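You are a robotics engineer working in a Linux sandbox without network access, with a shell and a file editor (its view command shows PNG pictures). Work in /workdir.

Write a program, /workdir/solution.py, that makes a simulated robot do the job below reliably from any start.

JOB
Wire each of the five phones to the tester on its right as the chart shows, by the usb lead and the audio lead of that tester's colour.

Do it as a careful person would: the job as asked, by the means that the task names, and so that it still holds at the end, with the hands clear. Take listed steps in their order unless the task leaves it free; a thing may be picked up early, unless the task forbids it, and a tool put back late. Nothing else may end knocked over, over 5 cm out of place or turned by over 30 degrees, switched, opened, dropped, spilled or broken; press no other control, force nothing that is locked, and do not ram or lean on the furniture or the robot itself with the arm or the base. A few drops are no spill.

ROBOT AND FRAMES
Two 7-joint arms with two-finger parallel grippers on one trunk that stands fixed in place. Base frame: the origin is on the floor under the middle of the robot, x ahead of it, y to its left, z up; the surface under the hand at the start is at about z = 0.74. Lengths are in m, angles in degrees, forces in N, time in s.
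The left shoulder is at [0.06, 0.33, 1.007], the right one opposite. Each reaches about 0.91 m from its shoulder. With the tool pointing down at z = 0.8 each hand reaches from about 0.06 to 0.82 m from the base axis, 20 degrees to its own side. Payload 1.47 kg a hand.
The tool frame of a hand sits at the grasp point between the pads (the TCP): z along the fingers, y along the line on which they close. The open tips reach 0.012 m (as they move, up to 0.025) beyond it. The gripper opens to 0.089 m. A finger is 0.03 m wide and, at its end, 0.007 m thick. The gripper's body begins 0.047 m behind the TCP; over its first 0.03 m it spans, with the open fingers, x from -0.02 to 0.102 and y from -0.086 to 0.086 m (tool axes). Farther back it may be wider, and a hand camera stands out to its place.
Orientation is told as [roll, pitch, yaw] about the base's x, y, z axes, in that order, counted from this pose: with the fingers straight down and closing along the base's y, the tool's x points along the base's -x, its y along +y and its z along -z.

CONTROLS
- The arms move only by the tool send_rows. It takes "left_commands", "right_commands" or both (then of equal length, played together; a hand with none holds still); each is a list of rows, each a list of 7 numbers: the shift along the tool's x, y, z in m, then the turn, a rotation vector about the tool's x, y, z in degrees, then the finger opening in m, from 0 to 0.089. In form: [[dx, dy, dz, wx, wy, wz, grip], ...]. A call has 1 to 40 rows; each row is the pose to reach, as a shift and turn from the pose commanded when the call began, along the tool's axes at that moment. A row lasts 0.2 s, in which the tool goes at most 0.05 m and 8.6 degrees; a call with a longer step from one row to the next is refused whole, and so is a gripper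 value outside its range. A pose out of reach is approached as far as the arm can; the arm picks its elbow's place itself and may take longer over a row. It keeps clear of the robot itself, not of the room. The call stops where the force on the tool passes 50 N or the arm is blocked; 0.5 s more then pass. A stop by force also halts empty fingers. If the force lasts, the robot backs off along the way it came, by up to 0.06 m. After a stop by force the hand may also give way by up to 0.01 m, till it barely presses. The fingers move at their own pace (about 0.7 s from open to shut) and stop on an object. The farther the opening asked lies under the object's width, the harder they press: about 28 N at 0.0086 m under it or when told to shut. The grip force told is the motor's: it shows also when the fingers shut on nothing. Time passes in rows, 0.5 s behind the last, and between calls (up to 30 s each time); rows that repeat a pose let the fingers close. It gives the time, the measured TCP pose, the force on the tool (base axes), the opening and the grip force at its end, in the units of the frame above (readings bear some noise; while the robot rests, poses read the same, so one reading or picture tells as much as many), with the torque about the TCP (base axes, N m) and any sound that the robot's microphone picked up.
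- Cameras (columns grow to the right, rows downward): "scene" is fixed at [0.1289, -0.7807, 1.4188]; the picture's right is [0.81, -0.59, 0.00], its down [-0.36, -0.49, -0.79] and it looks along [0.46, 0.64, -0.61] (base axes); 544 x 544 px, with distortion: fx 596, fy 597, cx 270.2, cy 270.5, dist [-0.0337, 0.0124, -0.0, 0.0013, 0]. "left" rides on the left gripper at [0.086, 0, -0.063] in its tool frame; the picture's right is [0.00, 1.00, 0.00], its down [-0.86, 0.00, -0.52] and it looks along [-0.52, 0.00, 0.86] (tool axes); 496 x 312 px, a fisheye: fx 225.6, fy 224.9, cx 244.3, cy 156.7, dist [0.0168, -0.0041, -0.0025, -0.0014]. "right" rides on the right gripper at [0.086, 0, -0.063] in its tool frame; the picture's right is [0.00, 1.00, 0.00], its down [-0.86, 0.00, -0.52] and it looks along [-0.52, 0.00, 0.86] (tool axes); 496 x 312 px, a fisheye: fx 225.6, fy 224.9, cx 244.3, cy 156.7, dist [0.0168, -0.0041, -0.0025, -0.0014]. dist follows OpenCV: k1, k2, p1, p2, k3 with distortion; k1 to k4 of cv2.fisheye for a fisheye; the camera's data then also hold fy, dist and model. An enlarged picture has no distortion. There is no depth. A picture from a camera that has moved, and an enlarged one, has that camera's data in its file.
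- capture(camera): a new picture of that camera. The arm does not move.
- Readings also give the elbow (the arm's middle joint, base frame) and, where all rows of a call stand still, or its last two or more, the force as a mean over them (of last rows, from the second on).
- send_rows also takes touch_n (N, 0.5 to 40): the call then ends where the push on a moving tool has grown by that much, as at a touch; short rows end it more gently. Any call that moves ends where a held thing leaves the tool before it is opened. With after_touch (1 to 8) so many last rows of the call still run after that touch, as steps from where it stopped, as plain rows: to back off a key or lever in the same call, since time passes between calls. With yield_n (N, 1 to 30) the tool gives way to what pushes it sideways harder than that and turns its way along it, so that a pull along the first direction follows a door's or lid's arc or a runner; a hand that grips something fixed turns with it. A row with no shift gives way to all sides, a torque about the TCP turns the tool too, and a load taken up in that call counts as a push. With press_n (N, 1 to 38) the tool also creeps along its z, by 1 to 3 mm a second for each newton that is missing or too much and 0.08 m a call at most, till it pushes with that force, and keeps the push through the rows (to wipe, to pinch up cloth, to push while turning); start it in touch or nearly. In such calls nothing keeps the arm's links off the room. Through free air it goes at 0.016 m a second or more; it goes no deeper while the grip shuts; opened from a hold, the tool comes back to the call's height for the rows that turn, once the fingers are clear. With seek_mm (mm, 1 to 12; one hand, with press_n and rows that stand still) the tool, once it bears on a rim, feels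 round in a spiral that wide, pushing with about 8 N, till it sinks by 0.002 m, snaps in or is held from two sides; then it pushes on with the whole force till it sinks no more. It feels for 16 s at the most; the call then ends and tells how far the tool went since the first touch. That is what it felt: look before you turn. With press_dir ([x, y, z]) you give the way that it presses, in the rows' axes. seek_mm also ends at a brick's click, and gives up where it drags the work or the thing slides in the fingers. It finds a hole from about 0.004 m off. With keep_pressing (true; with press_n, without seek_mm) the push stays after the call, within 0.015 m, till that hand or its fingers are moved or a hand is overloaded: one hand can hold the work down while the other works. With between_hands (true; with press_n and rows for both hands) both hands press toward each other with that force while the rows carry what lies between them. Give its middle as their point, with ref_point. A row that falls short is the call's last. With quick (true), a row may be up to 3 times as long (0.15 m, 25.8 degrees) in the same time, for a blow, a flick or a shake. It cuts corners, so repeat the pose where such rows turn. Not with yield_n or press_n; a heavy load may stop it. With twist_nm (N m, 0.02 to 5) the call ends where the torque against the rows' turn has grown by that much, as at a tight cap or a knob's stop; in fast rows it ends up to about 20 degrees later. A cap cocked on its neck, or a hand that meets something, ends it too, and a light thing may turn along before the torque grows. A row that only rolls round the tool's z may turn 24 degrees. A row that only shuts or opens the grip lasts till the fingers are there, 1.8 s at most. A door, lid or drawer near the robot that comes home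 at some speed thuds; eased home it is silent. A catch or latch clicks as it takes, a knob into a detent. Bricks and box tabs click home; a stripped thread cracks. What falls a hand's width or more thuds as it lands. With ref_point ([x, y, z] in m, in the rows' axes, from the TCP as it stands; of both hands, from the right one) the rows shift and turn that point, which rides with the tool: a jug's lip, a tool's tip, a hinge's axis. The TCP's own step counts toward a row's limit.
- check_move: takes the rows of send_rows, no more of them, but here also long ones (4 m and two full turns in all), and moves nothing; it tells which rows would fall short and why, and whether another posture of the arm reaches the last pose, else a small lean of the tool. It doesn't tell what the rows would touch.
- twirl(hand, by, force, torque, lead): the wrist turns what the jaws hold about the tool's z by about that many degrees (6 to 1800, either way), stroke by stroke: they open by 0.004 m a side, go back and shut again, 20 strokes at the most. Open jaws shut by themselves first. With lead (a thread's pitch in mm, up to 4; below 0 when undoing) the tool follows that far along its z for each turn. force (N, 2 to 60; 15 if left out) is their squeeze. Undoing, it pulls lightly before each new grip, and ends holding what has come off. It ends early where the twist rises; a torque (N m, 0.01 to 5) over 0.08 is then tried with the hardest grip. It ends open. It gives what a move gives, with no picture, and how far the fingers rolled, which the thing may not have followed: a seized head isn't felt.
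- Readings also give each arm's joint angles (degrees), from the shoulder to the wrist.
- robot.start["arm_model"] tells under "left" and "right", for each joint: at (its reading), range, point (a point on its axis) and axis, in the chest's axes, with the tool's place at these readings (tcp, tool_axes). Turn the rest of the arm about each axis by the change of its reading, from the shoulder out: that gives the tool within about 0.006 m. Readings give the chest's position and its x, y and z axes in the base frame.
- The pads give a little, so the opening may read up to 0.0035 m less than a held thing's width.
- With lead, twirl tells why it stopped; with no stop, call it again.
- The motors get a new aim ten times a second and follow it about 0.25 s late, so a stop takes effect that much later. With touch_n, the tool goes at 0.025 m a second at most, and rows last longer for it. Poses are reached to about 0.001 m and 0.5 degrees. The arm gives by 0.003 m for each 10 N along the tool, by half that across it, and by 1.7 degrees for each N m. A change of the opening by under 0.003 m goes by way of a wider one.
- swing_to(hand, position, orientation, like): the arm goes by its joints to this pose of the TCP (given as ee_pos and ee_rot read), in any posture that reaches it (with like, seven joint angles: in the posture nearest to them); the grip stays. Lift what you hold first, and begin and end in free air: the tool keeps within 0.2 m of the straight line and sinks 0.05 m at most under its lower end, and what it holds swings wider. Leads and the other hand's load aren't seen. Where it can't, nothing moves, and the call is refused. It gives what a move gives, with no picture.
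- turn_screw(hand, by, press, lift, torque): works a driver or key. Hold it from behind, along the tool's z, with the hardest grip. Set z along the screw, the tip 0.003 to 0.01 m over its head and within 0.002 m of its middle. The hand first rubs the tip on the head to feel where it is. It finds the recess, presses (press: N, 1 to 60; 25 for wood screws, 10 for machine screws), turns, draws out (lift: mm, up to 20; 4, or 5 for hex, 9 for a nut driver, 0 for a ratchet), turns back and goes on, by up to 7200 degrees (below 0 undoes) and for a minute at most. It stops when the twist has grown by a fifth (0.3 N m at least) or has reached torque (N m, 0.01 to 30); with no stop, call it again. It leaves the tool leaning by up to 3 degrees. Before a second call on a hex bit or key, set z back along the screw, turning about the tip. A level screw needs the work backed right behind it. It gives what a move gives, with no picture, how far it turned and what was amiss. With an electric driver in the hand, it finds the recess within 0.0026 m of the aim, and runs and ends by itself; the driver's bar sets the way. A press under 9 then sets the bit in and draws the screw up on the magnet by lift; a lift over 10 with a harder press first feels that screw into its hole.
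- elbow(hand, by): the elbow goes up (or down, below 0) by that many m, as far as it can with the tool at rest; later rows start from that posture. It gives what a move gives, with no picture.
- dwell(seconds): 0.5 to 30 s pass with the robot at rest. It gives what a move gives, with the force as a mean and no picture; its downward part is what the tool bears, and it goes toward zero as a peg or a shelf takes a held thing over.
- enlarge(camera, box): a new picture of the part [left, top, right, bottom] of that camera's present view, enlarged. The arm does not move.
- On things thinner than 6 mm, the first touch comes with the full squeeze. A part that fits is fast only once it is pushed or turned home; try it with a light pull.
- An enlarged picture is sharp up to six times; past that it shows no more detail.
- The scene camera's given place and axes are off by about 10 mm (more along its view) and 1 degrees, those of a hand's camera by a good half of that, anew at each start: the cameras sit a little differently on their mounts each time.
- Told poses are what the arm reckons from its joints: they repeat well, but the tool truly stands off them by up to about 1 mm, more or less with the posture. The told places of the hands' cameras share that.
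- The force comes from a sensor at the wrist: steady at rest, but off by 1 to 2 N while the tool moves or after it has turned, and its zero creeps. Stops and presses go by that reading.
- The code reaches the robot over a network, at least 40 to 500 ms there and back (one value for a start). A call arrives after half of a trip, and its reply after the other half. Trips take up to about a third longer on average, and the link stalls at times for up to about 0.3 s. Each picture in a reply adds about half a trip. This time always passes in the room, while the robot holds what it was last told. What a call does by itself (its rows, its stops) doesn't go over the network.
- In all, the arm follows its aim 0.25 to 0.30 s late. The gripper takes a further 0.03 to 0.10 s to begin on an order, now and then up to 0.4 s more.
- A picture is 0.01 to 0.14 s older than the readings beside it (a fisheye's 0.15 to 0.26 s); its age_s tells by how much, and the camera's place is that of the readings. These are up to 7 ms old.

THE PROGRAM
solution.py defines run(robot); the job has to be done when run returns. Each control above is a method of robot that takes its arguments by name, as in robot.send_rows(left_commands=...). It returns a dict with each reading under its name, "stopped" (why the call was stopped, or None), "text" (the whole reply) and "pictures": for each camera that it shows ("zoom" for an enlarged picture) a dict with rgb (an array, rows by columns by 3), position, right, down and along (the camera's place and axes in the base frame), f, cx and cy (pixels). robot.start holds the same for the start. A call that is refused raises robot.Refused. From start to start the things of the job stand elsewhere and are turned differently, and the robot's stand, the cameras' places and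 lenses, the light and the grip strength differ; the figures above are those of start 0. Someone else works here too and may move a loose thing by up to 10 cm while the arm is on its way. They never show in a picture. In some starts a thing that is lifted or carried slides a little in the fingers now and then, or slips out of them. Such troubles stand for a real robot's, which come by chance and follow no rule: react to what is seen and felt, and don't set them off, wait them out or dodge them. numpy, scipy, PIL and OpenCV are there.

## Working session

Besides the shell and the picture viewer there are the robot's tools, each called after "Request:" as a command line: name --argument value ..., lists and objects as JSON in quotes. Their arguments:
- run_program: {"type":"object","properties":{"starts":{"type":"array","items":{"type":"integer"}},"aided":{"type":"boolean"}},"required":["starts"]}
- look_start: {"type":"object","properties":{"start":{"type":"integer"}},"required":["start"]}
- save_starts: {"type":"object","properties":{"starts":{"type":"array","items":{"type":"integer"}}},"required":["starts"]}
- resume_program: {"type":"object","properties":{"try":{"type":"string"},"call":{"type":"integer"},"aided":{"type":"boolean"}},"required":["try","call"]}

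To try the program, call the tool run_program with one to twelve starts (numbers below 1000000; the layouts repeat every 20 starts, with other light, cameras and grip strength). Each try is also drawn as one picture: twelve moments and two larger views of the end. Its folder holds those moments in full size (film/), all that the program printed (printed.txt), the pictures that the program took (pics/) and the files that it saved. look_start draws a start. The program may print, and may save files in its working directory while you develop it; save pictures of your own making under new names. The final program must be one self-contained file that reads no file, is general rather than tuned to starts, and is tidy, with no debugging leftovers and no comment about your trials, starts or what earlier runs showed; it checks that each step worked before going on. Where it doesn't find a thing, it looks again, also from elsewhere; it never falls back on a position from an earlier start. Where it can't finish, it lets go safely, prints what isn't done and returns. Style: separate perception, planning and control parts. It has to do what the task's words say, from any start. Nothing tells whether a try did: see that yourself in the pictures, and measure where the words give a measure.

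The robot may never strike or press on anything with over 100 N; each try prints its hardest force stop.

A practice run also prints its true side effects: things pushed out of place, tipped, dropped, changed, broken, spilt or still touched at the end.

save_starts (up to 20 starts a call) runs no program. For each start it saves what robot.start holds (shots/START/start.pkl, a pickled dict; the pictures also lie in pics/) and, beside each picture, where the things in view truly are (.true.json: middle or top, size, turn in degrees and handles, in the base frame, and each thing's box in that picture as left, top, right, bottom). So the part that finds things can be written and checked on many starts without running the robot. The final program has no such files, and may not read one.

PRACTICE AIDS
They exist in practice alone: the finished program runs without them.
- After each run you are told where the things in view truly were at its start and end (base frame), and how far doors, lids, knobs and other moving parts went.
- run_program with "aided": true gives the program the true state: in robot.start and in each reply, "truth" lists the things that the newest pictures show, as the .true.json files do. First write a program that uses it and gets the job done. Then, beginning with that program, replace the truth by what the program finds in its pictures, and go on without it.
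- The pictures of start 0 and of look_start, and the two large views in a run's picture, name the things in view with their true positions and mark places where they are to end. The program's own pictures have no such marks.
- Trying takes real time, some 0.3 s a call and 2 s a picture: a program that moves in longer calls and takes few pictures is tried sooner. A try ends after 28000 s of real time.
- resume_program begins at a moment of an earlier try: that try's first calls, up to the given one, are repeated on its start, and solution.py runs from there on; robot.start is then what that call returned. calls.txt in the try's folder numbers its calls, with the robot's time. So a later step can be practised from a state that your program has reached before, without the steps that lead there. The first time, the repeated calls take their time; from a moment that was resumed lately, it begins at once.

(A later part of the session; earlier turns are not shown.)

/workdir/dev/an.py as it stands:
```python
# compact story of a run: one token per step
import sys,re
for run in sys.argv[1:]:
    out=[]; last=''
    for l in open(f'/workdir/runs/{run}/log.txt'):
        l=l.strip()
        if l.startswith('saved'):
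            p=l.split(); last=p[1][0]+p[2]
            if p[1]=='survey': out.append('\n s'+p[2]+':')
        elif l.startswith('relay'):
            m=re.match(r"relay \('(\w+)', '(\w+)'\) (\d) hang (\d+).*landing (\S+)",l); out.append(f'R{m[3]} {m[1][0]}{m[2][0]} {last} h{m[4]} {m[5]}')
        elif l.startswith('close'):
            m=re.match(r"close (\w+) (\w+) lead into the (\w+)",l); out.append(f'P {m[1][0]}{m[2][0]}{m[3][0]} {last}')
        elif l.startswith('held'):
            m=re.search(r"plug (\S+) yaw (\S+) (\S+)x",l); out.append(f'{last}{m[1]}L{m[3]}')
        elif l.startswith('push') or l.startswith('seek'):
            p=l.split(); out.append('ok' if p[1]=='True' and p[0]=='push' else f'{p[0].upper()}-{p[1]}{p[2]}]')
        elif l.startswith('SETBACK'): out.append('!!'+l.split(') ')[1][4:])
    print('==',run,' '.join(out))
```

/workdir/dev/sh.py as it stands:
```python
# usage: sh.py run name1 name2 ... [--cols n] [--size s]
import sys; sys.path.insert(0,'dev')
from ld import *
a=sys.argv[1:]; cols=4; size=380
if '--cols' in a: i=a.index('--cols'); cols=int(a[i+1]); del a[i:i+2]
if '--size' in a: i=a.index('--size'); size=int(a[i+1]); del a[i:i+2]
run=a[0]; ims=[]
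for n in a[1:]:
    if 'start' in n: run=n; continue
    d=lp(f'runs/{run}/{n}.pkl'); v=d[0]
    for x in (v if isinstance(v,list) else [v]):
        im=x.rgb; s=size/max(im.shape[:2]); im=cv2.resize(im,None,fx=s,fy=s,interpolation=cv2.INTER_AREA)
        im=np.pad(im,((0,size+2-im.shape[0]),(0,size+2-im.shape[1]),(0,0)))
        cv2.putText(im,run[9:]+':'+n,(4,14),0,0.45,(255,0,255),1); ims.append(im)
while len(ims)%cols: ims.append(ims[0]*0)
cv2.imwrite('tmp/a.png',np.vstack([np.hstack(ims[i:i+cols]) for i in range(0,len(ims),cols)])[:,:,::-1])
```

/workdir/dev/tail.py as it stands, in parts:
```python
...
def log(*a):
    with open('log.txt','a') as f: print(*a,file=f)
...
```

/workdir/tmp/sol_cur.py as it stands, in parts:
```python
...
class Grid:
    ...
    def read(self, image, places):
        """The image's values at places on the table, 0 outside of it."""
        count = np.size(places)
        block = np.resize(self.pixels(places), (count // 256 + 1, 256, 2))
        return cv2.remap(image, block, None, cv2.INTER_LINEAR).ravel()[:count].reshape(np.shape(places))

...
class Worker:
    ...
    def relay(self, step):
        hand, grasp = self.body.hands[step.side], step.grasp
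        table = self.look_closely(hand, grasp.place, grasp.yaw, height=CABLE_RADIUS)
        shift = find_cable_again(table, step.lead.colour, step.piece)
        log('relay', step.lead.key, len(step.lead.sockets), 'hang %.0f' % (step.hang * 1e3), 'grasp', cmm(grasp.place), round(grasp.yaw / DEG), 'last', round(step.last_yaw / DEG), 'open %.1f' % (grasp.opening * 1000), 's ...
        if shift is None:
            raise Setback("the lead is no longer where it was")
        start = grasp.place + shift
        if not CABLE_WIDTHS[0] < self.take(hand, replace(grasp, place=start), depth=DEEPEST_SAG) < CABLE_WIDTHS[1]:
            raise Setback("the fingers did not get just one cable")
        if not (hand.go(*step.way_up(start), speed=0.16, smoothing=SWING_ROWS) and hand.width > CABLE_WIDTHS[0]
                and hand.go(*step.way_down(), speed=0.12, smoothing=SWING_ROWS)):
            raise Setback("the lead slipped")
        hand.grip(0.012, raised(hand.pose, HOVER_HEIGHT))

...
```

View /workdir/tmp/a.png

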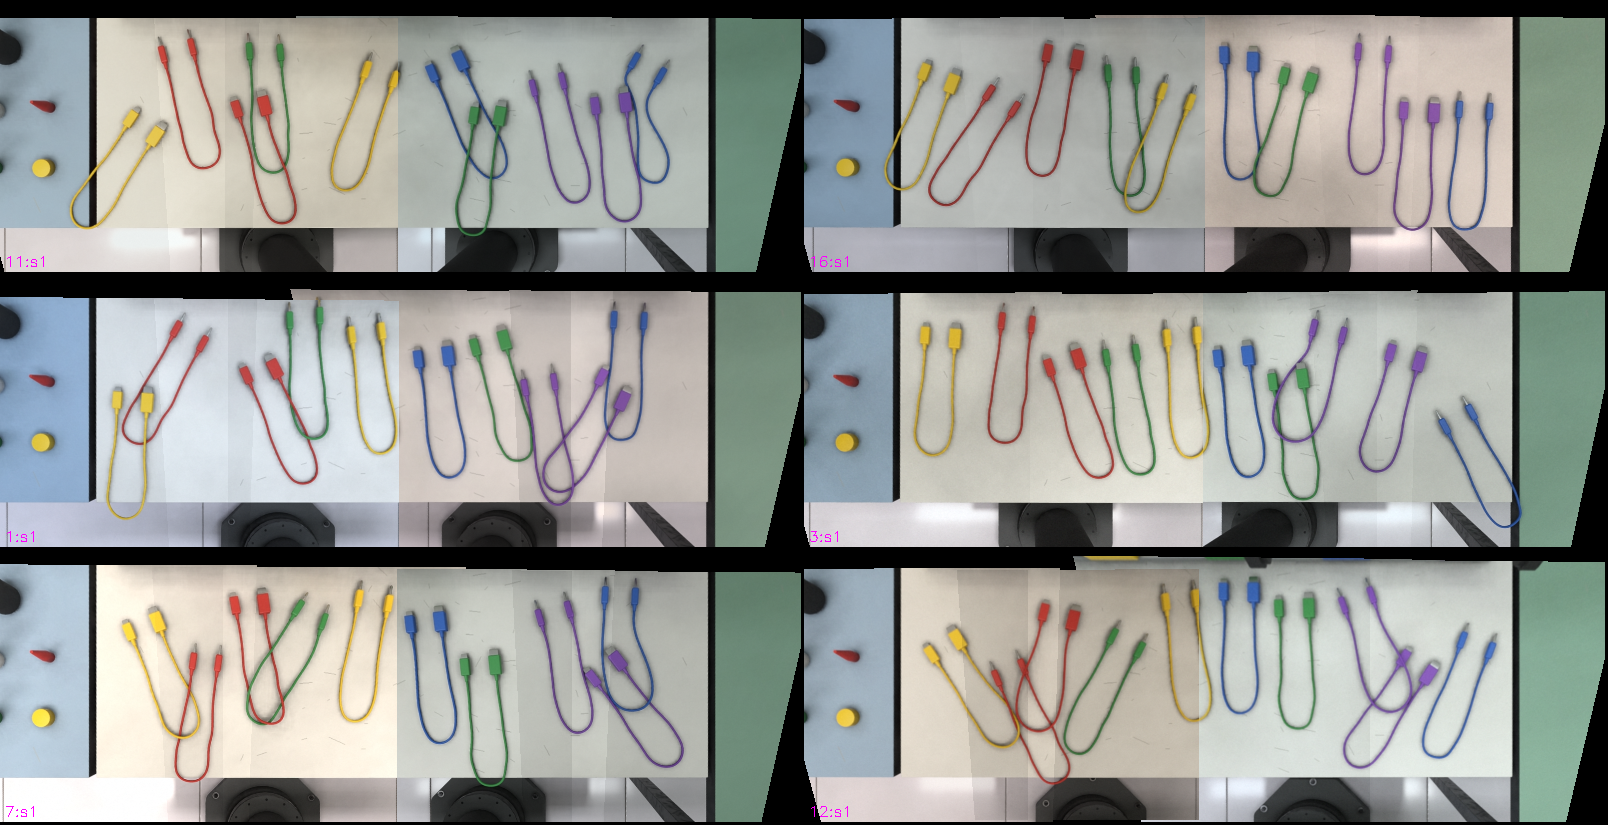

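```bash
cd /workdir; for r in 11 16; do grep -B5 "fingers met something" runs/011_start$r/log.txt | grep -v "^saved\|^--" | cut -c1-230; done | head -60
```

```text
offers [(4.8, 'yu'), (7.4, 'gu'), (7.6, 'ya'), (8.2, 'ra'), (9.6, 'pu'), (12.2, 'ba'), (13.8, 'ga'), (15.2, 'bu'), (15.4, 'pa')]
    l 259.0 12 [-291.7 450.0 75.0 0.0 0.0 50.4] err [0.1 -1.1 -1.1 -0.3 0.1 -0.0] F [0.1 0.6 0.5] w 59.5 [-136   99  113  168  -69  103  -96] e0.98   
relay ('yellow', 'usb') 2 hang 171 grasp (-291.7,450.0) 50 last 90 open 15.4 shift (-0.5,1.5) landing (-105.0,145.9)
    l 260.7 8 [-292.2 451.5 6.0 0.0 0.0 50.4] err [0.7 -2.5 68.0 -0.3 0.1 -0.0] F [0.3 0.5 0.6] w 15.6 [-136   99  113  168  -69  103  -96] e0.98   SHORT time: 260.7 left_ee_pos: [0.2607, 0.4073, 0.8405] left_ee_rot: [-0.3, 0.1, 5
SETBACK ('yellow', 'usb') the fingers met something on the way down
    l 980.4 14 [-215.6 357.8 169.2 0.0 6.8 104.5] err [0.5 0.7 0.5 0.3 -0.0 -0.1] F [-0.1  0.8  0.8] w 60.1 [-128   59  133  154  -35   73  -44] e1.19   
    l 983.8 14 [-279.7 457.5 75.0 0.0 0.0 193.4] err [0.7 0.3 0.1 0.2 -0.2 -0.3] F [-0.2  0.7  1. ] w 60.1 [-158   57  128  170  -47   63   26] e1.20   
relay ('yellow', 'usb') 2 hang 187 grasp (-279.7,457.5) 193 last 270 open 14.8 shift (0.0,1.0) landing (-90.0,196.9)
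    l 986.2 8 [-279.7 458.5 6.0 0.0 0.0 193.4] err [-0.0 -0.3 19.3 -0.1 0.2 0.1] F [-0.1  0.9  1. ] w 14.8 [-175   32  142  175  -34   36   14] e1.28   SHORT time: 986.2 left_ee_pos: [0.2724, 0.4163, 0.7918] left_ee_rot: [-0.1, 0.
SETBACK ('yellow', 'usb') the fingers met something on the way down
offers [(9.4, 'yu'), (10.2, 'gu'), (11.1, 'ga')]
    l 1001.8 16 [-296.2 433.7 75.0 0.0 0.0 100.6] err [-0.6 0.5 0.6 0.1 -0.2 -0.0] F [-0.3  0.5  0.8] w 60.1 [-125  117  114  169  -72  121  -37] e0.89   
relay ('yellow', 'usb') 2 hang 191 grasp (-296.2,433.7) 101 last 90 open 14.7 shift (-1.0,1.5) landing (-90.0,196.9)
    l 1003.4 8 [-297.2 435.2 6.0 0.0 0.0 100.6] err [0.5 -0.9 69.6 0.1 -0.2 -0.0] F [-0.2  0.7  0.8] w 14.8 [-125  117  114  169  -72  121  -37] e0.89   SHORT time: 1003.4 left_ee_pos: [0.2556, 0.3924, 0.8421] left_ee_rot: [0.1, -
SETBACK ('yellow', 'usb') the fingers met something on the way down
    r 63.4 16 [-298.2 -288.9 75.0 0.0 0.0 -96.8] err [11.2 3.8 14.5 -0.1 0.8 6.7] F [ 0.   0.2 -0.7] w 60.1 [-148   70  129  171  -48   75  -65] e1.14   SHORT time: 63.4 left_ee_pos: [0.417, 0.1472, 1.0452] left_ee_rot: [0.2, 14.8
    r 65.4 4 [-298.2 -288.9 75.0 0.0 0.0 -96.8] err [-0.2 0.6 0.6 0.1 0.1 0.3] F [ 0.  -0.1  0. ] w 60.1 [-171   58  148  177  -31   60  -76] e1.20   
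relay ('purple', 'usb') 2 hang 171 grasp (-298.2,-288.9) -97 last -90 open 15.8 shift (-1.0,-1.0) landing (-60.0,-331.1)
    r 66.7 8 [-299.2 -289.9 6.0 0.0 0.0 -96.8] err [0.9 1.5 69.7 0.1 0.1 0.3] F [-0.1  0.1 -0.2] w 15.2 [-171   58  148  177  -31   60  -76] e1.20   SHORT time: 66.7 left_ee_pos: [0.4169, 0.1472, 1.0448] left_ee_rot: [0.1, 14.8, 0
SETBACK ('purple', 'usb') the fingers met something on the way down
offers [(5.2, 'pu'), (5.9, 'ya'), (6.3, 'pa'), (7.4, 'gu'), (11.2, 'bu'), (14.3, 'ba'), (15.1, 'ga')]
    r 331.4 10 [-293.7 -304.9 75.0 0.0 0.0 -49.9] err [-0.2 -0.1 -0.1 0.0 0.1 0.1] F [ 0.4  0.  -0.2] w 60.5 [-127  117  113  168  -73  121  -89] e0.89   
relay ('purple', 'usb') 2 hang 191 grasp (-293.7,-304.9) -50 last -90 open 14.7 shift (0.0,0.0) landing (-60.0,-334.1)
    r 333.3 8 [-293.7 -304.9 6.0 0.0 0.0 -49.9] err [-0.2 -0.0 68.1 0.0 0.1 0.1] F [ 0.1  0.2 -0.3] w 15.2 [-127  117  113  168  -73  121  -89] e0.89   SHORT time: 333.3 left_ee_pos: [0.4172, 0.1485, 1.0465] left_ee_rot: [-0.4, 14
SETBACK ('purple', 'usb') the fingers met something on the way down
offers [(1.2, 'ba'), (6.3, 'pa'), (6.9, 'ya'), (7.2, 'ga'), (8.4, 'pu')]
    r 585.1 15 [-298.0 -364.6 75.0 0.0 0.0 -91.1] err [-0.8 0.7 0.9 -0.1 -0.1 -0.0] F [ 0.  -0.3  0.4] w 59.5 [-153   79  115  167  -63   85  -74] e1.08   
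relay ('blue', 'audio') 2 hang 175 grasp (-298.0,-364.6) -91 last -90 open 15.3 shift (-1.0,-1.5) landing (-75.0,-113.0)
    r 587.5 8 [-299.0 -366.1 6.0 0.0 0.0 -91.1] err [0.0 -1.0 35.1 0.1 -0.2 -0.1] F [-0.3 -0.5  0.2] w 15.2 [-148   97  103  168  -79  100  -69] e0.98   SHORT time: 587.5 left_ee_pos: [0.4184, 0.1469, 1.0454] left_ee_rot: [0.2, 15
SETBACK ('blue', 'audio') the fingers met something on the way down
offers [(5.8, 'ba'), (7.2, 'ya'), (7.4, 'ga'), (9.1, 'pu')]
    r 702.0 21 [-292.2 -351.1 75.0 0.0 0.0 -137.7] err [-0.4 1.0 0.3 -0.1 0.0 -0.0] F [0.1 0.3 0.4] w 59.5 [-160   64  123  169  -54   70  -32] e1.16   
relay ('blue', 'audio') 2 hang 191 grasp (-292.2,-351.1) -138 last -90 open 16.6 shift (-1.5,-1.0) landing (-85.0,-191.0)
    r 704.5 8 [-293.7 -352.1 6.0 0.0 0.0 -137.7] err [0.4 -0.4 41.0 0.2 -0.1 -0.1] F [-0.2  0.2  0.3] w 16.4 [-143  102  104  168  -79  105  -18] e0.96   SHORT time: 704.5 left_ee_pos: [0.4181, 0.1473, 1.0458] left_ee_rot: [0.7, 1
SETBACK ('blue', 'audio') the fingers met something on the way down
offers [(8.9, 'pu'), (9.0, 'ba')]
    r 897.7 21 [-290.0 -274.5 75.0 0.0 0.0 -141.3] err [0.8 0.2 -1.0 0.0 0.2 0.0] F [0.2 0.4 0.3] w 59.5 [-163   56  144  176  -34   59  -25] e1.21   
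relay ('purple', 'usb') 2 hang 191 grasp (-290.0,-274.5) -141 last -90 open 14.5 shift (-1.0,-0.5) landing (-80.0,-271.1)
    r 899.8 8 [-291.0 -275.0 6.0 0.0 0.0 -141.3] err [-0.3 -0.1 41.6 0.1 0.0 0.0] F [-0.1  0.2  0.2] w 14.4 [-174   47  154  179  -26   47  -32] e1.24   SHORT time: 899.8 left_ee_pos: [0.4179, 0.1467, 1.0457] left_ee_rot: [-0.1, 1
SETBACK ('purple', 'usb') the fingers met something on the way down
offers [(14.3, 'pu')]
    r 1012.2 10 [-281.6 -313.2 75.0 0.0 0.0 -21.0] err [0.3 0.3 -0.3 0.1 0.1 0.3] F [-0.1 -0.1  0.2] w 59.5 [-138   86  114  168  -65   91 -129] e1.05   
relay ('purple', 'usb') 2 hang 207 grasp (-281.6,-313.2) -21 last -90 open 12.7 shift (0.0,0.0) landing (-100.0,-280.1)
    r 1014.6 8 [-281.6 -313.2 6.0 0.0 0.0 -21.0] err [0.0 0.4 48.3 0.2 0.0 -0.3] F [0.1 0.  0. ] w 12.0 [-129  117  106  168  -81  120 -121] e0.89   SHORT time: 1014.6 left_ee_pos: [0.4178, 0.1471, 1.0456] left_ee_rot: [0.0, 15.0,
SETBACK ('purple', 'usb') the fingers met something on the way down
```

```bash
cd /workdir; python3 dev/sh.py 011_start11 close08 close40 011_start16 close01 close12 close23 close28 close36 close37
```

```text
(no output)
```

```bash
cd /workdir; python3 dev/sh.py 011_start11 close06 held03 011_start16 close25 held11 011_start1 close28 held10 011_start7 close30 held13 --size 400; for r in 1 3 7 11 16; do python3 dev/an.py 011_start$r | grep -n "PUSH" | cut -c1-160; done
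```

```text
25: s24: P pap c28 h10(1.8,-0.8)L21.6 PUSH-False[-4.4] SEEK-False[-3.6] !!plug did not go in 
26: s25: P pap c29 h11(2.4,-0.7)L18.9 PUSH-False[-10.7] SEEK-False[-4.9] !!plug did not go in 
82: s81: P gut c84 h20(3.9,-0.5)L24.2 PUSH-False[-3.2] SEEK-False[-3.0] !!plug did not go in 
25: s24: P yat c29 h12(0.4,-1.6)L23.0 ok P yap c30 h13(0.3,-1.6)L22.3 PUSH-False[-3.3] SEEK-False[-2.2] !!plug did not go in 
37: s36: P yut c42 h16(0.1,-0.4)L28.9 ok P yup c43 h17(1.3,-1.7)L15.2 PUSH-False[-2.2] !!plug did not go in 
6: s5: P rap c6 h3(1.5,-0.5)L21.4 PUSH-False[-12.7] SEEK-False[-5.5] !!plug did not go in 
7: s6: P rap c7 h4(1.3,-0.4)L22.0 PUSH-False[-4.5] SEEK-False[-4.2] !!plug did not go in 
21: s20: P pat c25 h11(0.9,-0.3)L21.5 PUSH-False[-11.0] SEEK-False[-3.7] !!plug did not go in 
```

View /workdir/tmp/a.png

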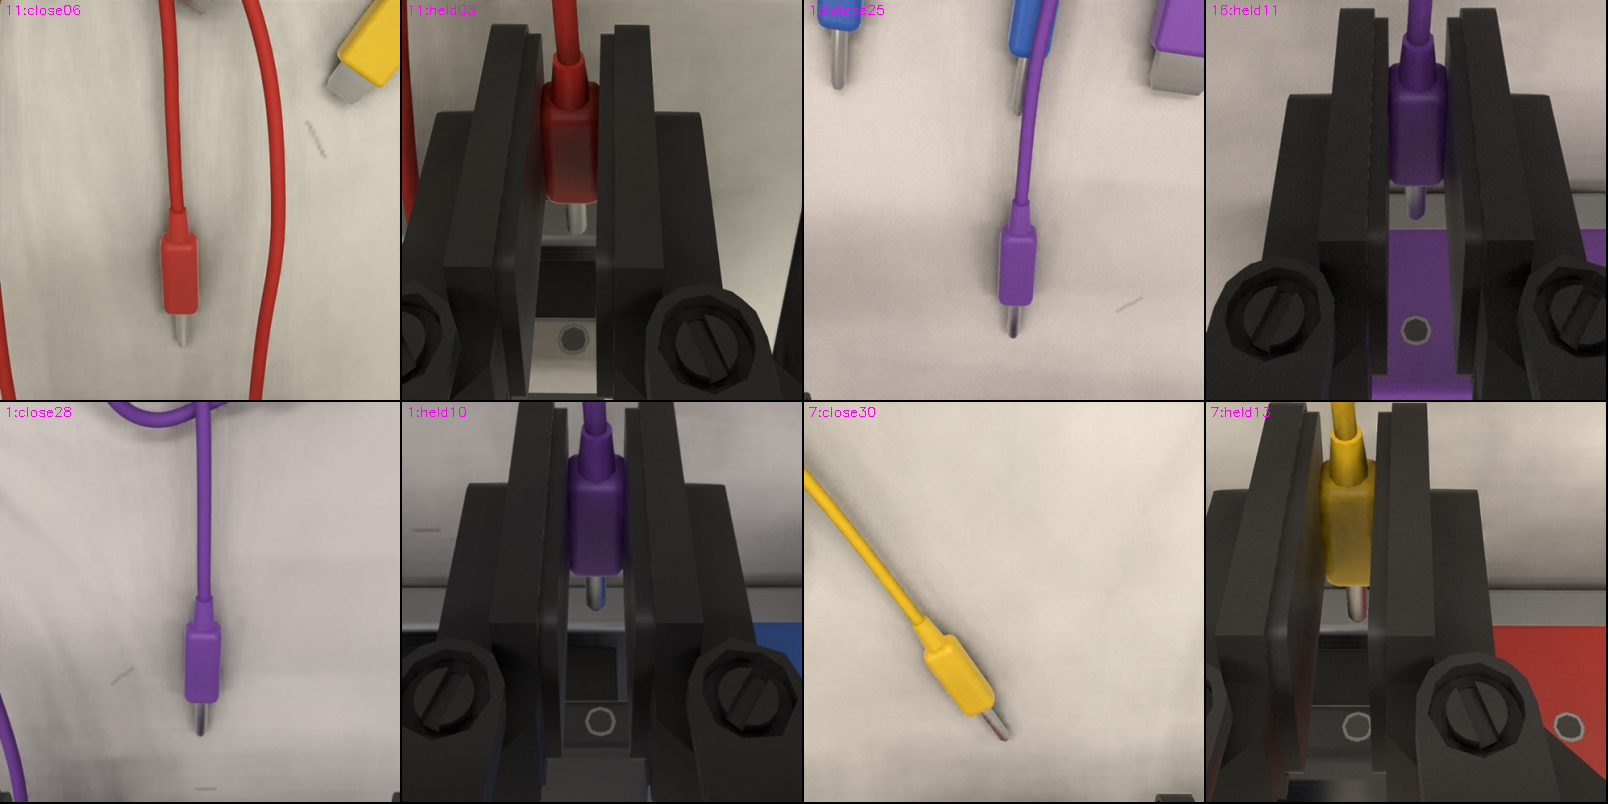

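```bash
cd /workdir; cat > dev/t_held.py <<'E'
import re,glob,sys
rows=[]
for run in sorted(glob.glob('runs/%s_start*'%sys.argv[1])):
    L=open(run+'/log.txt').read().split('\n'); n=0
    for i,l in enumerate(L):
        if l.startswith('saved held'): n=int(l.split()[2])
        if l.startswith('held'):
            m=re.match(r"held (\w+) (\w+) lead into the (\w+) reach \[(\S+) \S+ (\S+)\] plug \((\S+),(\S+)\) yaw (\S+) (\S+)x(\S+) m(\S+) mouth (.*)",l)
            kind='audio' if m[2]=='audio' else 'small' if m[3]=='phone' else 'wide'
            nxt=L[i+1:i+6]; res=[x for x in nxt if x.startswith(('push','seek'))]
            if 'SETBACK' in nxt[0]: res=['slid']
            pitch=re.search(r"\[\S+ \S+ \S+ \S+ (\S+) ",nxt[0]); F=re.search(r"F (\[.*?\])",nxt[0])
            rows.append((kind,float(m[9]),run[14:],n,m[4],m[5],m[6],m[7],m[8],m[10],m[11],m[12],pitch and pitch[1],F and re.sub(' +',' ',F[1]),' '.join(' '.join(x.split()[:5]) for x in res[:2])))
import collections
by=collections.defaultdict(list)
for r in sorted(rows): by[r[0]].append(r)
for k,v in by.items():
    print(k,len(v),[r[1] for r in v])
    for r in v[:int(sys.argv[2])]+v[-2:]: print('  ',*r[1:])
E
python3 dev/t_held.py 011 12
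```

```text
audio 64 [16.2, 18.9, 21.4, 21.5, 21.6, 22.0, 22.3, 22.3, 22.4, 22.6, 22.6, 22.6, 22.7, 22.8, 22.8, 22.9, 22.9, 22.9, 22.9, 22.9, 22.9, 22.9, 22.9, 23.0, 23.0, 23.0, 23.0, 23.0, 23.0, 23.0, 23.0, 23.1, 23.1, 23.1, 23.1, 23.1, 23.1, 23.2, 23.2, 23.2, 23.2, 23.2, 23.2, 23.2, 23.2, 23.2, 23.3, 23.3, 23.3, 23.3, 23.4, 23.4, 23.4, 23.4, 23.5, 23.5, 23.5, 23.5, 23.6, 23.6, 23.6, 23.6, 23.6, 23.7]
   16.2 12 21 17.3 2.7 -2.1 -1.3 -4.0 8.6 0.37 False -10.0 [-1.7 0.6 -0.3] push True [-0.3 -0.2 0.3
   18.9 1 11 17.3 4.7 2.4 -0.7 0.1 10.5 0.21 [0.0 0.2 -0.1] -0.1 [-1.3 0. 0.5] push False [-10.7 0.2 0.6 seek False [-4.9 0.1 3.8
   21.4 11 3 17.3 5.1 1.5 -0.5 -1.3 9.2 0.29 [0.0 -0.4 -0.7] 0.2 [-1.3 -0.4 1.1] push False [-12.7 -0.4 0.9 seek False [-5.5 0.3 2.9
   21.5 16 11 17.3 4.4 0.9 -0.3 0.7 9.8 0.20 [0.0 -0.2 0.8] 0.0 [-1.9 0.7 0.9] push False [-11.0 -0.4 0.1 seek False [-3.7 0.6 1.9
   21.6 1 10 17.4 4.3 1.8 -0.8 0.3 10.2 0.19 [0.0 0.2 0.1] 0.2 [ 0. 0.5 -1.1] push False [-4.4 -0.1 1.3 seek False [-3.6 -0.3 0.5
   22.0 11 4 17.8 4.9 1.3 -0.4 -1.4 9.1 0.29 [0.0 -0.2 -0.5] 0.0 [-1.5 -0.7 2.3] push False [-4.5 -1.0 0.9 seek False [-4.2 -0.5 2.4
   22.3 1 18 17.9 4.6 0.3 -1.0 -0.1 10.2 0.17 [0.0 0.2 -0.1] 0.2 [ 7.1 1.4 -3.9] push True [-0.2 -0.4 0.3
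   22.3 7 13 18.4 5.0 0.3 -1.6 -3.7 9.1 0.22 [0.0 -0.0 0.0] -0.1 [-1.8 0.8 1.4] push False [-3.3 -1.4 0.9 seek False [-2.2 -1.2 0.7
   22.4 11 19 18.2 5.3 -0.3 1.3 0.7 9.6 0.33 [0.0 0.3 -0.1] 0.1 [-0.9 -0.4 1.5] push True [-0.3 0.7 0.4
   22.6 1 17 17.5 4.7 0.5 -0.5 -0.2 10.1 0.17 [0.0 -0.0 -0.4] 0.0 [-0.5 -0.1 -0.1] push True [0.6 0.0 0.3
   22.6 11 16 17.5 4.9 1.4 -0.5 -2.1 9.4 0.26 [0.0 -0.3 -0.5] -0.3 [-0.5 0.1 0. ] push True [-0.1 -0.7 0.2
   22.6 12 7 17.9 4.3 0.0 -1.4 -4.4 9.0 0.24 [0.0 -0.8 0.9] 0.0 [-2.4 -1. 0.7] push False [-12.8 0.3 -0.5 seek True [0.6 -1.2 1.3
   23.6 7 14 17.9 5.1 -0.3 -1.0 -4.3 8.9 0.21 False 0.0 [-0.2 -0.1 -0.6] push True [0.7 -0.1 0.1
   23.7 3 12 17.9 5.2 1.3 -0.8 -1.6 9.2 0.24 [0.0 0.5 0.1] 0.1 [-13.3 1.5 4.1] push True [0.4 -1.2 0.3
small 27 [12.7, 15.2, 22.0, 23.2, 23.5, 23.7, 23.8, 23.8, 23.9, 23.9, 24.0, 24.0, 24.1, 24.1, 24.1, 24.3, 24.3, 24.3, 24.3, 24.4, 24.5, 24.5, 24.6, 24.6, 24.6, 24.6, 24.7]
   12.7 11 21 18.4 5.0 5.4 -1.2 1.4 14.1 0.27 [0.0 0.1 -0.4] None None slid
   15.2 7 17 18.1 2.8 1.3 -1.7 -2.6 13.5 0.28 [0.0 0.4 -0.2] -0.1 [-2. -0.6 -0.3] push False [-2.2 -0.7 -1.2
   22.0 7 20 17.9 5.0 1.3 -0.8 -1.5 11.9 0.23 False 0.0 [-0.9 -0.4 -0.7] push True [0.8 -0.3 0.2
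   23.2 16 10 18.5 4.2 1.4 -0.5 0.7 13.0 0.15 [0.0 0.1 0.7] 0.2 [-13.1 -1.3 4.4] push True [0.9 0.5 0.4
   23.5 11 8 17.5 5.5 -0.2 1.3 0.7 13.5 0.19 [0.0 0.4 -0.1] -0.1 [-0.9 0. -0.5] push True [0.7 0.4 0.3
   23.7 3 18 18.3 5.0 0.2 -0.6 0.3 12.6 0.21 [0.0 0.1 0.1] 0.0 [-13.4 -3.3 5.2] push True [0.5 0.5 0.3
   23.8 1 1 17.8 4.4 -0.4 -0.6 -0.0 12.7 0.21 [0.0 0.3 0.1] -0.1 [-13.5 -5.2 3.9] push True [0.5 0.7 0.5
   23.8 7 3 16.9 4.7 -0.8 0.8 0.2 12.4 0.26 [0.0 0.4 -0.1] -0.3 [-0.5 0.1 -0.7] push True [0.6 0.3 0.3
   23.9 11 2 17.8 4.9 -0.7 -0.0 -0.8 12.4 0.22 [0.0 0.1 -0.5] 0.0 [-1.1 0.1 -0.1] push True [0.7 -0.6 0.0
   23.9 12 6 17.0 4.3 -1.2 -0.9 -2.8 12.0 0.19 [0.0 0.2 0.6] -0.1 [-2.2 -0.4 0.4] push False [-5.3 0.3 -0.9 seek True [1.1 -1.7 1.6
   24.0 16 2 17.8 5.1 -0.7 -0.0 0.4 13.0 0.24 [0.0 0.3 0.1] 0.1 [-11.6 2.4 5. ] push True [1.2 -0.0 0.3
   24.0 16 8 17.7 4.2 0.1 -0.4 0.7 12.4 0.25 [0.0 0.4 0.5] -0.2 [-10.4 -1.6 4.2] push True [0.7 0.7 0.5
   24.6 3 13 17.8 5.2 0.4 -0.8 -1.5 13.2 0.19 [0.0 0.3 -0.0] 0.0 [-12.2 3.2 2.6] push True [0.4 -0.9 0.4
   24.7 1 6 17.5 5.0 0.2 -0.6 -0.5 13.2 0.16 [0.0 0.2 0.2] 0.0 [-0.7 -0.1 -1.2] push True [0.4 -0.4 0.1
wide 32 [23.5, 23.6, 23.7, 24.2, 27.3, 28.1, 28.2, 28.3, 28.4, 28.4, 28.4, 28.4, 28.4, 28.5, 28.5, 28.5, 28.5, 28.6, 28.6, 28.6, 28.6, 28.6, 28.6, 28.7, 28.7, 28.8, 28.9, 28.9, 28.9, 29.1, 29.4, 29.5]
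   23.5 12 11 17.3 5.2 3.1 -1.2 0.3 17.3 0.22 False -0.1 [-2.1 0.3 0.2] push False [-5.8 -0.1 -0.8 seek False [-2.0 -0.7 3.2
   23.6 12 23 18.2 5.2 3.7 -1.5 -1.1 17.6 0.23 False None None slid
   23.7 12 10 17.8 5.0 3.6 -1.3 -0.7 17.4 0.22 False 0.2 [-1.5 0.2 1.7] push False [-2.2 -0.3 1.5
   24.2 1 20 17.2 4.4 3.9 -0.5 0.4 17.2 0.25 [0.0 0.3 -0.0] 0.0 [-2.9 -1.5 2.1] push False [-3.2 0.6 1.6 seek False [-3.0 0.6 3.9
   27.3 11 1 16.4 5.0 1.2 0.1 0.3 16.3 0.21 [0.0 -0.2 -0.3] -0.1 [-14.6 2.8 4.3] push True [0.9 -0.3 0.1
   28.1 1 9 17.9 4.5 -0.5 -0.8 -0.5 17.1 0.18 [0.0 0.1 -0.1] -0.2 [-14.3 -0.5 3.7] push True [1.4 0.2 0.0
   28.2 12 2 18.2 3.9 0.0 -0.8 -1.0 15.7 0.16 [0.0 -1.0 0.8] 0.0 [-2.9 -0.2 0.7] push True [2.1 -0.3 -0.1
   28.3 7 5 17.3 4.8 -0.7 0.7 0.1 16.8 0.17 [0.0 -0.2 -0.3] -0.2 [-14.8 0.4 4.4] push True [1.7 0.3 -0.3
   28.4 1 3 18.1 4.3 0.4 -0.6 -0.2 16.9 0.17 [0.0 0.1 0.2] -0.1 [-0.4 0.5 -0.9] push True [1.5 0.3 -0.2
   28.4 11 13 18.0 5.2 0.2 1.0 0.6 16.6 0.21 [0.0 0.2 -0.3] 0.0 [-11.1 -1.5 3. ] push True [1.2 0.3 -0.3
   28.4 16 7 18.4 4.4 -0.3 -0.5 -0.2 16.2 0.18 [0.0 -0.1 0.6] 0.0 [-9.2 -1.2 3. ] push True [2.3 0.6 0.1
   28.4 3 3 17.5 4.8 0.1 -0.3 0.0 16.9 0.18 [0.0 -0.0 -0.0] 0.0 [-13.2 -0.6 4.6] push True [1.3 0.4 -0.3
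   29.4 12 12 17.4 5.0 1.2 -0.8 -0.5 16.3 0.19 False -0.1 [-1.6 0.1 -0.6] push True [0.7 -0.2 -0.4
   29.5 12 15 17.6 3.6 0.7 -0.6 -0.4 15.6 0.28 False -6.1 [-0.5 0. -0.1] push True [0.8 -0.3 -0.1
```

```bash
cd /workdir; python3 dev/an.py 011_start1 011_start3 011_start7 | sed -E 's/h[0-9]+\([-0-9.,]+\)L[0-9.]+ //g; s/\(([-0-9]+)\.[0-9],([-0-9]+)\.[0-9]\)/@\1,\2/g; s/lead is no longer where it was/gone/' | awk '/^==/{n=0; print; next} {n++; if(n<=36) printf "%s;", $0; if(n==36) print ""}' | cut -c1-2200
```

```text
== 011_start1 
 s1: R2 bu c1 h175 @-60,-224 ; s2: R2 gu c2 h175 @-60,-48 ; s3: P gup c3 ok P gut c4 ok ; s4: R2 bu c5 h207 @-60,-152 ; s5: R2 bu c6 h175 @-60,-119 ; s6: P but c7 ok P bup c8 ok ; s7: R2 ba c9 h183 @-60,-194 ; s8: R2 ba c10 h199 @-65,-113 ; s9: R2 ba c11 h171 @-85,-107 !!gone ; s10: R2 pu c12 h219 @-60,-313 ; s11: R2 pu c13 h167 @-60,-337 !!gone ; s12: R2 ru c14 h175 @-55,390 ; s13: R2 ga c15 h179 @-95,-36 ; s14: R2 yu c16 h171 @-60,160 ; s15: P yut c17 ok P yup c18 ok ; s16: R2 ya c19 h175 @-85,197 ; s17: P yat c20 ok P yap c21 ok ; s18: R2 pu c22 h183 @-60,-337 ; s19: R2 pu c23 h179 @-60,-289 ; s20: P put c24 ok ; s21: R1 pu c25 h74 @-85,-313 ; s22: R1 pu c26 h74 @-85,-289 !!gone ; s23: R2 pa c27 h175 @-60,-349 ; s24: P pap c28 PUSH-False[-4.4] SEEK-False[-3.6] !!plug did not go in ; s25: P pap c29 PUSH-False[-10.7] SEEK-False[-4.9] !!plug did not go in ; s26: R2 ga c30 h195 @-115,-39 ; s27: R2 ba c31 h175 @-85,-188 !!gone ; s28: R2 ga c32 h179 @-80,-36 ; s29: P gat c33 ok ; s30: R1 ga c34 h138 @-100,-18 !!gone ; s31: R2 ra c35 h211 @-60,349 ; s32: R2 ru c36 h191 @-90,276 ; s33: P rat c37 ok P rap c38 ok ; s34: R2 ru c39 h179 @-75,369 ; s35: P rut c40 ok ; s36: P rup c41 !!plug lay on its side ;
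== 011_start3 
 s1: R2 pu c1 h171 @-60,-313 ; s2: P put c2 ok P pup c3 ok ; s3: R2 pa c4 h187 @-85,-277 ; s4: R2 bu c5 h175 @-60,-155 ; s5: P but c6 ok P bup c7 ok ; s6: R2 ba c8 h175 @-60,-113 ; s7: P bat c9 ok P bap c10 ok ; s8: R2 pa c11 h175 @-65,-355 ; s9: P pap c12 ok P pat c13 ok ; s10: R2 yu c14 h175 @-50,160 ; s11: R2 ru c15 h175 @-60,357 ; s12: P rut c16 ok P rup c17 ok ; s13: R2 ra c18 h179 @-85,283 ; s14: P rap c19 ok P rat c20 ok ; s15: R2 yu c21 h175 @-120,205 ; s16: R2 gu c22 h175 @-105,-9 !!fingers did not get just one cable ; s17: R2 yu c23 h171 @-75,157 ; s18: P yup c24 ok ; s19: R1 yu c25 h130 @-60,220 ; s20: R1 yu c26 h98 @-85,217 ; s21: R1 yu c27 h78 @-105,169 ; s22: R1 yu c28 h74 @-105,217 !!gone ; s23: R2 ga c29 h175 @-105,-9 ; s24: R1 yu c30 h94 @-60,136 !!gone ; s25: R2 ya c31 h223 @-60,113 ; s26: R2 gu c32 h191 @-60,14 ; s27: R2 gu c33 h199 @-70,35 !!gone ; s28: R2 ga c34 h179 @-60,39 ; s29: P gat c35 ok P gap c36 ok ; s30: R2 ya c37 h179 @-90,113 ; s31: R2 gu c38 h175 @-55,53 ; s32: P yap c39 ok P yat c40 !!plug lay on its side ; s33: P yat c41 !!plug cannot be taken as it lies ; s34: P gut c42 ok P gup c43 ok ; s35: R1 ya c44 h74 @-60,152 ; s36: P yat c45 !!fingers did not get the plug ;
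== 011_start7 
 s1: R2 bu c1 h175 @-55,-125 ; s2: P but c2 ok P bup c3 ok ; s3: R2 gu c4 h175 @-105,-45 ; s4: P gup c5 ok P gut c6 ok ; s5: R2 pu c7 h171 @-85,-346 ; s6: R2 pu c8 h175 @-120,-343 ; s7: R2 ba c9 h179 @-85,-110 ; s8: R2 pu c10 h179 @-60,-313 ; s9: P put c11 ok P pup c12 ok ; s10: R2 ba c13 h175 @-60,-113 ; s11: P bat c14 ok P bap c15 ok ; s12: R2 pa c16 h179 @-75,-355 ; s13: P pap c17 ok P pat c18 ok ; s14: R2 ru c19 h251 @-60,261 ; s15: R2 ru c20 h187 @-80,264 ; s16: R2 ga c21 h179 @-115,-36 !!fingers did not get just one cable ; s17: R2 ru c22 h191 @-55,249 ; s18: P rup c23 ok ; s19: P rut c24 !!fingers did not get the plug ; s20: P rut c25 !!fingers did not get the plug ; s21: R2 ra c26 h175 @-60,259 ; s22: R2 yu c27 h207 @-60,232 ; s23: R2 ya c28 h175 @-55,230 ; s24: P yat c29 ok P yap c30 PUSH-False[-3.3] SEEK-False[-2.2] !!plug did not go in ; s25: P yap c31 ok ; s26: R2 ra c32 h187 @-60,349 ; s27: R2 yu c33 h199 @-50,223 ; s28: R2 ra c34 h159 @-80,334 !!gone ; s29: R1 ru c35 h62 @-60,315 ; s30: P rut c36 ok ; s31: R2 ra c37 h179 @-95,343 !!gone ; s32: R2 ra c38 h191 @-85,358 !!fingers met something on the way down ; s33: R2 ra c39 h211 @-95,343 !!fingers met something on the way down ; s34: R2 ga c40 h215 @-110,-36 ; s35: R2 yu c41 h179 @-70,205 ; s36: P yut c42 ok P yup c43 PUSH-False[-2.2] !!plug did not go in ;
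```

```bash
cd /workdir; python3 dev/sh.py 011_start11 close14 close18 close31 close52 011_start16 close20 close48 close49 close50 --size 400
```

```text
(no output)
```

View /workdir/tmp/a.png

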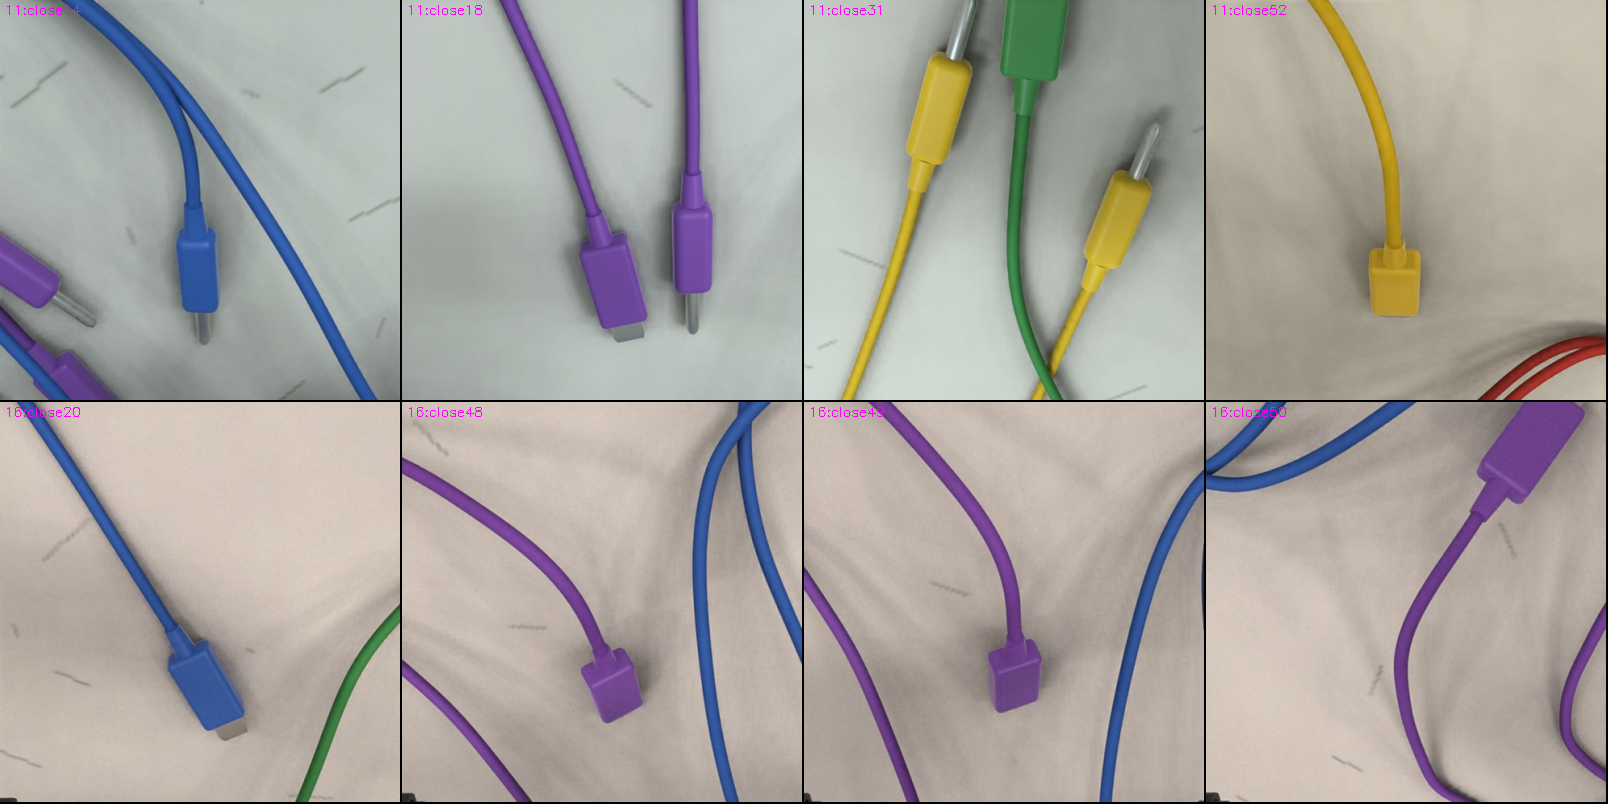

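```bash
cd /workdir; wc -l dev/e?.py; for i in 2 3 4 5 6 7; do echo "--- e$i"; grep -v "^\s*$" dev/e$i.py | tail -22 | cut -c1-170 | head -22; done | head -120; ls runs/00[2-8]_start0 | head -40
```

```text
  22 dev/e2.py
  31 dev/e3.py
  25 dev/e4.py
  29 dev/e5.py
  35 dev/e6.py
  33 dev/e7.py
 175 total
--- e2
def run(robot):
    x=X(robot)
    print(os.getcwd(),os.listdir('.'))
    print(x.truth)
    x.move('left',[0.45,0.35,1.0],[0,0,0])
    x.move('right',[0.55,-0.15,0.80],[0,0,0],g=0.0)
    x.cap('right')
    x.cap('right',[194,212,294,312])
    x.move('right',[0.55,-0.15,0.75],touch_n=2,step=0.003,hold=0,tag='touch')
    x.move('right',d=[0,0,0.002]); 
    for i in range(5): x.move('right',d=[0,0,-0.0005],tag='down')
    x.cap('right',[194,212,294,312])
    x.move('right',[0.55,-0.15,0.79],g=0.03)
    x.move('right',[0.55,-0.15,0.755],touch_n=2,step=0.003,hold=0,tag='touch30')
    x.move('right',[0.55,-0.15,0.79],g=0.089)
    for i in range(6): x.move('right',d=[0,0.0002,0],tag='tiny')
    for i in range(6): x.move('right',d=[0,-0.0002,0],tag='tiny')
    for p,e in [([0.55,-0.16,0.80],[0,0,0]),([0.55,-0.24,0.80],[0,0,0]),([0.55,-0.32,0.80],[0,0,0]),([0.55,-0.40,0.80],[0,0,0]),([0.55,-0.08,0.80],[0,0,0]),([0.55,0,0.80]
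       ([0.55,-0.2,0.82],[0,-20,0]),([0.55,-0.2,0.82],[0,0,-25]),([0.55,-0.2,0.82],[0,-10,15]),([0.55,-0.2,0.83],[15,0,0]),([0.55,-0.2,0.83],[-15,0,0])]:
        x.move('right',p,e)
        x.cap('right',[164,170,324,312])
    print(x.truth)
--- e3
    x.cap(h,B)
    x.move(h,g=0.0,hold=3,tag='grip')
    x.cap(h,B)
    x.move(h,d=[0,0,0.04],step=0.01)
    x.cap(h,B)
    x.move(h,[0.555,-0.0684,0.798],[0,0,0],step=0.02)
    x.cap(h,B)
    x.cap(h)
    x.move(h,[0.567,-0.0684,0.798],step=0.004)
    x.cap(h,B)
    for i in range(22):
        x.move(h,d=[0.001,0,0],tag='in')
        if i in(4,10,21): x.cap(h,B)
        if x.st[h+'_mean force'][0]<-22: break
    x.cap(h,B)
    x.move(h,g=0.024,hold=3,tag='open')
    x.move(h,d=[-0.0,0,0.03],step=0.01)
    x.move(h,d=[-0.03,0,0.0],g=0.089)
    x.cap(h,[164,170,324,312])
    x.cap(h)
    for t in x.truth:
        if 'green' in t['name']: print(t)
--- e4
        x.cap('scene')
        for t in x.truth:
            if n in t['name'] and 'usb' in t['name']: print('   ',t['name'],t['centre'],t.get('yaw'),t.get('tilt'),t.get('foot_top_z'))
    def look():
        r=x.cap('right',[154,110,334,290])
        for t in x.truth:
            if 'yellow' in t['name'] and 'usb' in t['name']: print('   ',t['name'],t['centre'],t.get('yaw'),t.get('tilt'),t.get('foot_top_z'),t.get('size'))
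    x.move('left',[0.45,0.35,1.0],[0,0,0])
    x.move('right',[0.45,-0.1,0.98],[0,0,0])
    x.move('right',[0.45,0.0,0.95],[0,-30,80])
    a=np.radians(-26); u=np.array([np.cos(a),np.sin(a),0])
    p=np.array([0.477,0.307,0])-0.008*u
    x.move(h,p+[0,0,0.80],[0,0,-26],g=0.03)
    x.move(h,p+[0,0,0.767],step=0.01)
    x.move(h,g=0.0,hold=3,tag='grip')
    for i in range(7):
        x.move(h,d=[0,0,0.05],step=0.02); look()
    x.move(h,e=[0,0,0]); look()
    x.move(h,d=[0,0,-0.12],step=0.02); look()
    for i in range(4):
        x.move(h,d=[0.02,0,-0.05],step=0.02); look()
    print('.'*2000)
--- e5
    x.move(h,[0.42,-0.16,0.92],[0,15,0])
    d=x.cap(h,[134,0,354,220])['pictures']['zoom']
    im=rect(d,[0.40,-0.12,0.7415],[0,-5e-4,0],[-5e-4,0,0],160,200,c).astype(int)
    m=(im[...,1]-np.maximum(im[...,0],im[...,2]))>20
    v,u=np.nonzero(m); k=v>v.max()-6
    p=np.array([0.40-v[k].mean()*5e-4,-0.12-u[k].mean()*5e-4,0]); print(p)
    x.move(h,p+[0,0,0.80],[0,0,-90],g=0.012)
    x.move(h,p+[0,0,0.7667],step=0.01)
    x.cap(h,[184,180,304,300])
    x.move(h,g=0.0,hold=3,tag='grip')
    x.cap(h,[184,180,304,300])
    x.move(h,d=[0,0,0.1],step=0.02); look()
    x.move(h,d=[0,0,0.11],step=0.02); look()
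    x.move(h,[0.575,-0.04,0.98],step=0.02,hold=5); look()
    x.move(h,[0.575,-0.04,0.94],step=0.01); look()
    L=0.175
    for a in (15,30,45,60,75,90):
        a=np.radians(a)
        x.move(h,[0.585-L*np.sin(a),-0.04,0.77+L*np.cos(a)],step=0.02,hold=0); look()
    x.move(h,g=0.012,hold=2); x.move(h,d=[0,0,0.1]); look()
    x.move(h,[0.47,-0.04,0.92],[0,15,0],g=0.089)
    x.cap(h,[134,0,354,220])
--- e6
        X0=0.602-tipoff-0.022*sp
        x.move(h,[X0-0.012,sy,0.815],[0,pitch,0])
        for dy,dz,seek in [(0,0,4),(1.5,0,0),(-1.5,0,0),(0,1.5,0),(0,-1.5,0),(2.5,1.5,4),(-1,-3,4),(-2,3,4)]:
            x.move(h,[X0-0.004,sy+dy/1000,z0+0.0318+dz/1000],[0,pitch,0],step=0.005)
            x.cap(h,[214,200,284,300])
            t0=x.st['time']; p0=np.array(x.st[h+'_ee_pos'])
            pd=[float(v) for v in x.cmd[h][1].T@[1,0,0]]
            if seek: x.move(h,hold=4,press_n=16,press_dir=pd,seek_mm=seek)
            else: x.move(h,d=[0.03,0,0],step=0.002,hold=0,touch_n=16)
            p1=np.array(x.st[h+'_ee_pos'])
            print((dy,dz,seek),'at',np.round((p0-[X0,sy,z0+0.0318])*1000,1),'to',np.round((p1-[X0,sy,z0+0.0318])*1000,1),x.st[h+'_contact_force'],x.st.get('heard'),round(
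            if dy==0 and dz==0:
                F=[]
                for i in range(7):
                    x.move(h,d=[-0.001,0,0]); F.append(x.st[h+'_mean force'][0])
                print('  pull',F,file=log)
            x.move(h,[X0-0.009,p1[1],p1[2]],step=0.003)
        x.move(h,[X0-0.02,sy,0.82]); x.move(h,p+[0,0,0.81],[0,pitch,yaw]); x.move(h,p+[0,0,z0+0.001],step=0.01); x.move(h,g=0.022); x.move(h,d=[0,0,0.05])
    trial((0.504,-0.150),-3,0.006,0.025,-0.1677)
    trial((0.502,-0.193),-5,0.008,0.030,-0.2264,-12)
    trial((0.474,-0.029),-19,0.009,0.032,-0.1001,-12)
    print('.'*10)
--- e7
            m=(a+b)/2*SIDES[s]
            data['survey'].append((s,h.look_at(rack.to_base([[-0.37,m,0],[0,m,0]])).picture))
    data['cal']=[]
    plan=[(1,0,-10,0),(1,-25,-5,0),(1,40,-5,0),(1,0,-10,18),(1,0,-10,-18),(1,0,-32,0),(2,0,-10,0),(1,0,0,0)]
runs/002_start0:
calls.txt
film
film.png
pics
printed.txt
solution.py

runs/003_start0:
calls.txt
film
film.png
pics
printed.txt
solution.py

runs/004_start0:
calls.txt
film
film.png
pics
printed.txt
solution.py

runs/005_start0:
calls.txt
film
film.png
pics
printed.txt
solution.py

runs/006_start0:
calls.txt
film
film.png
pics
printed.txt
solution.py
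```

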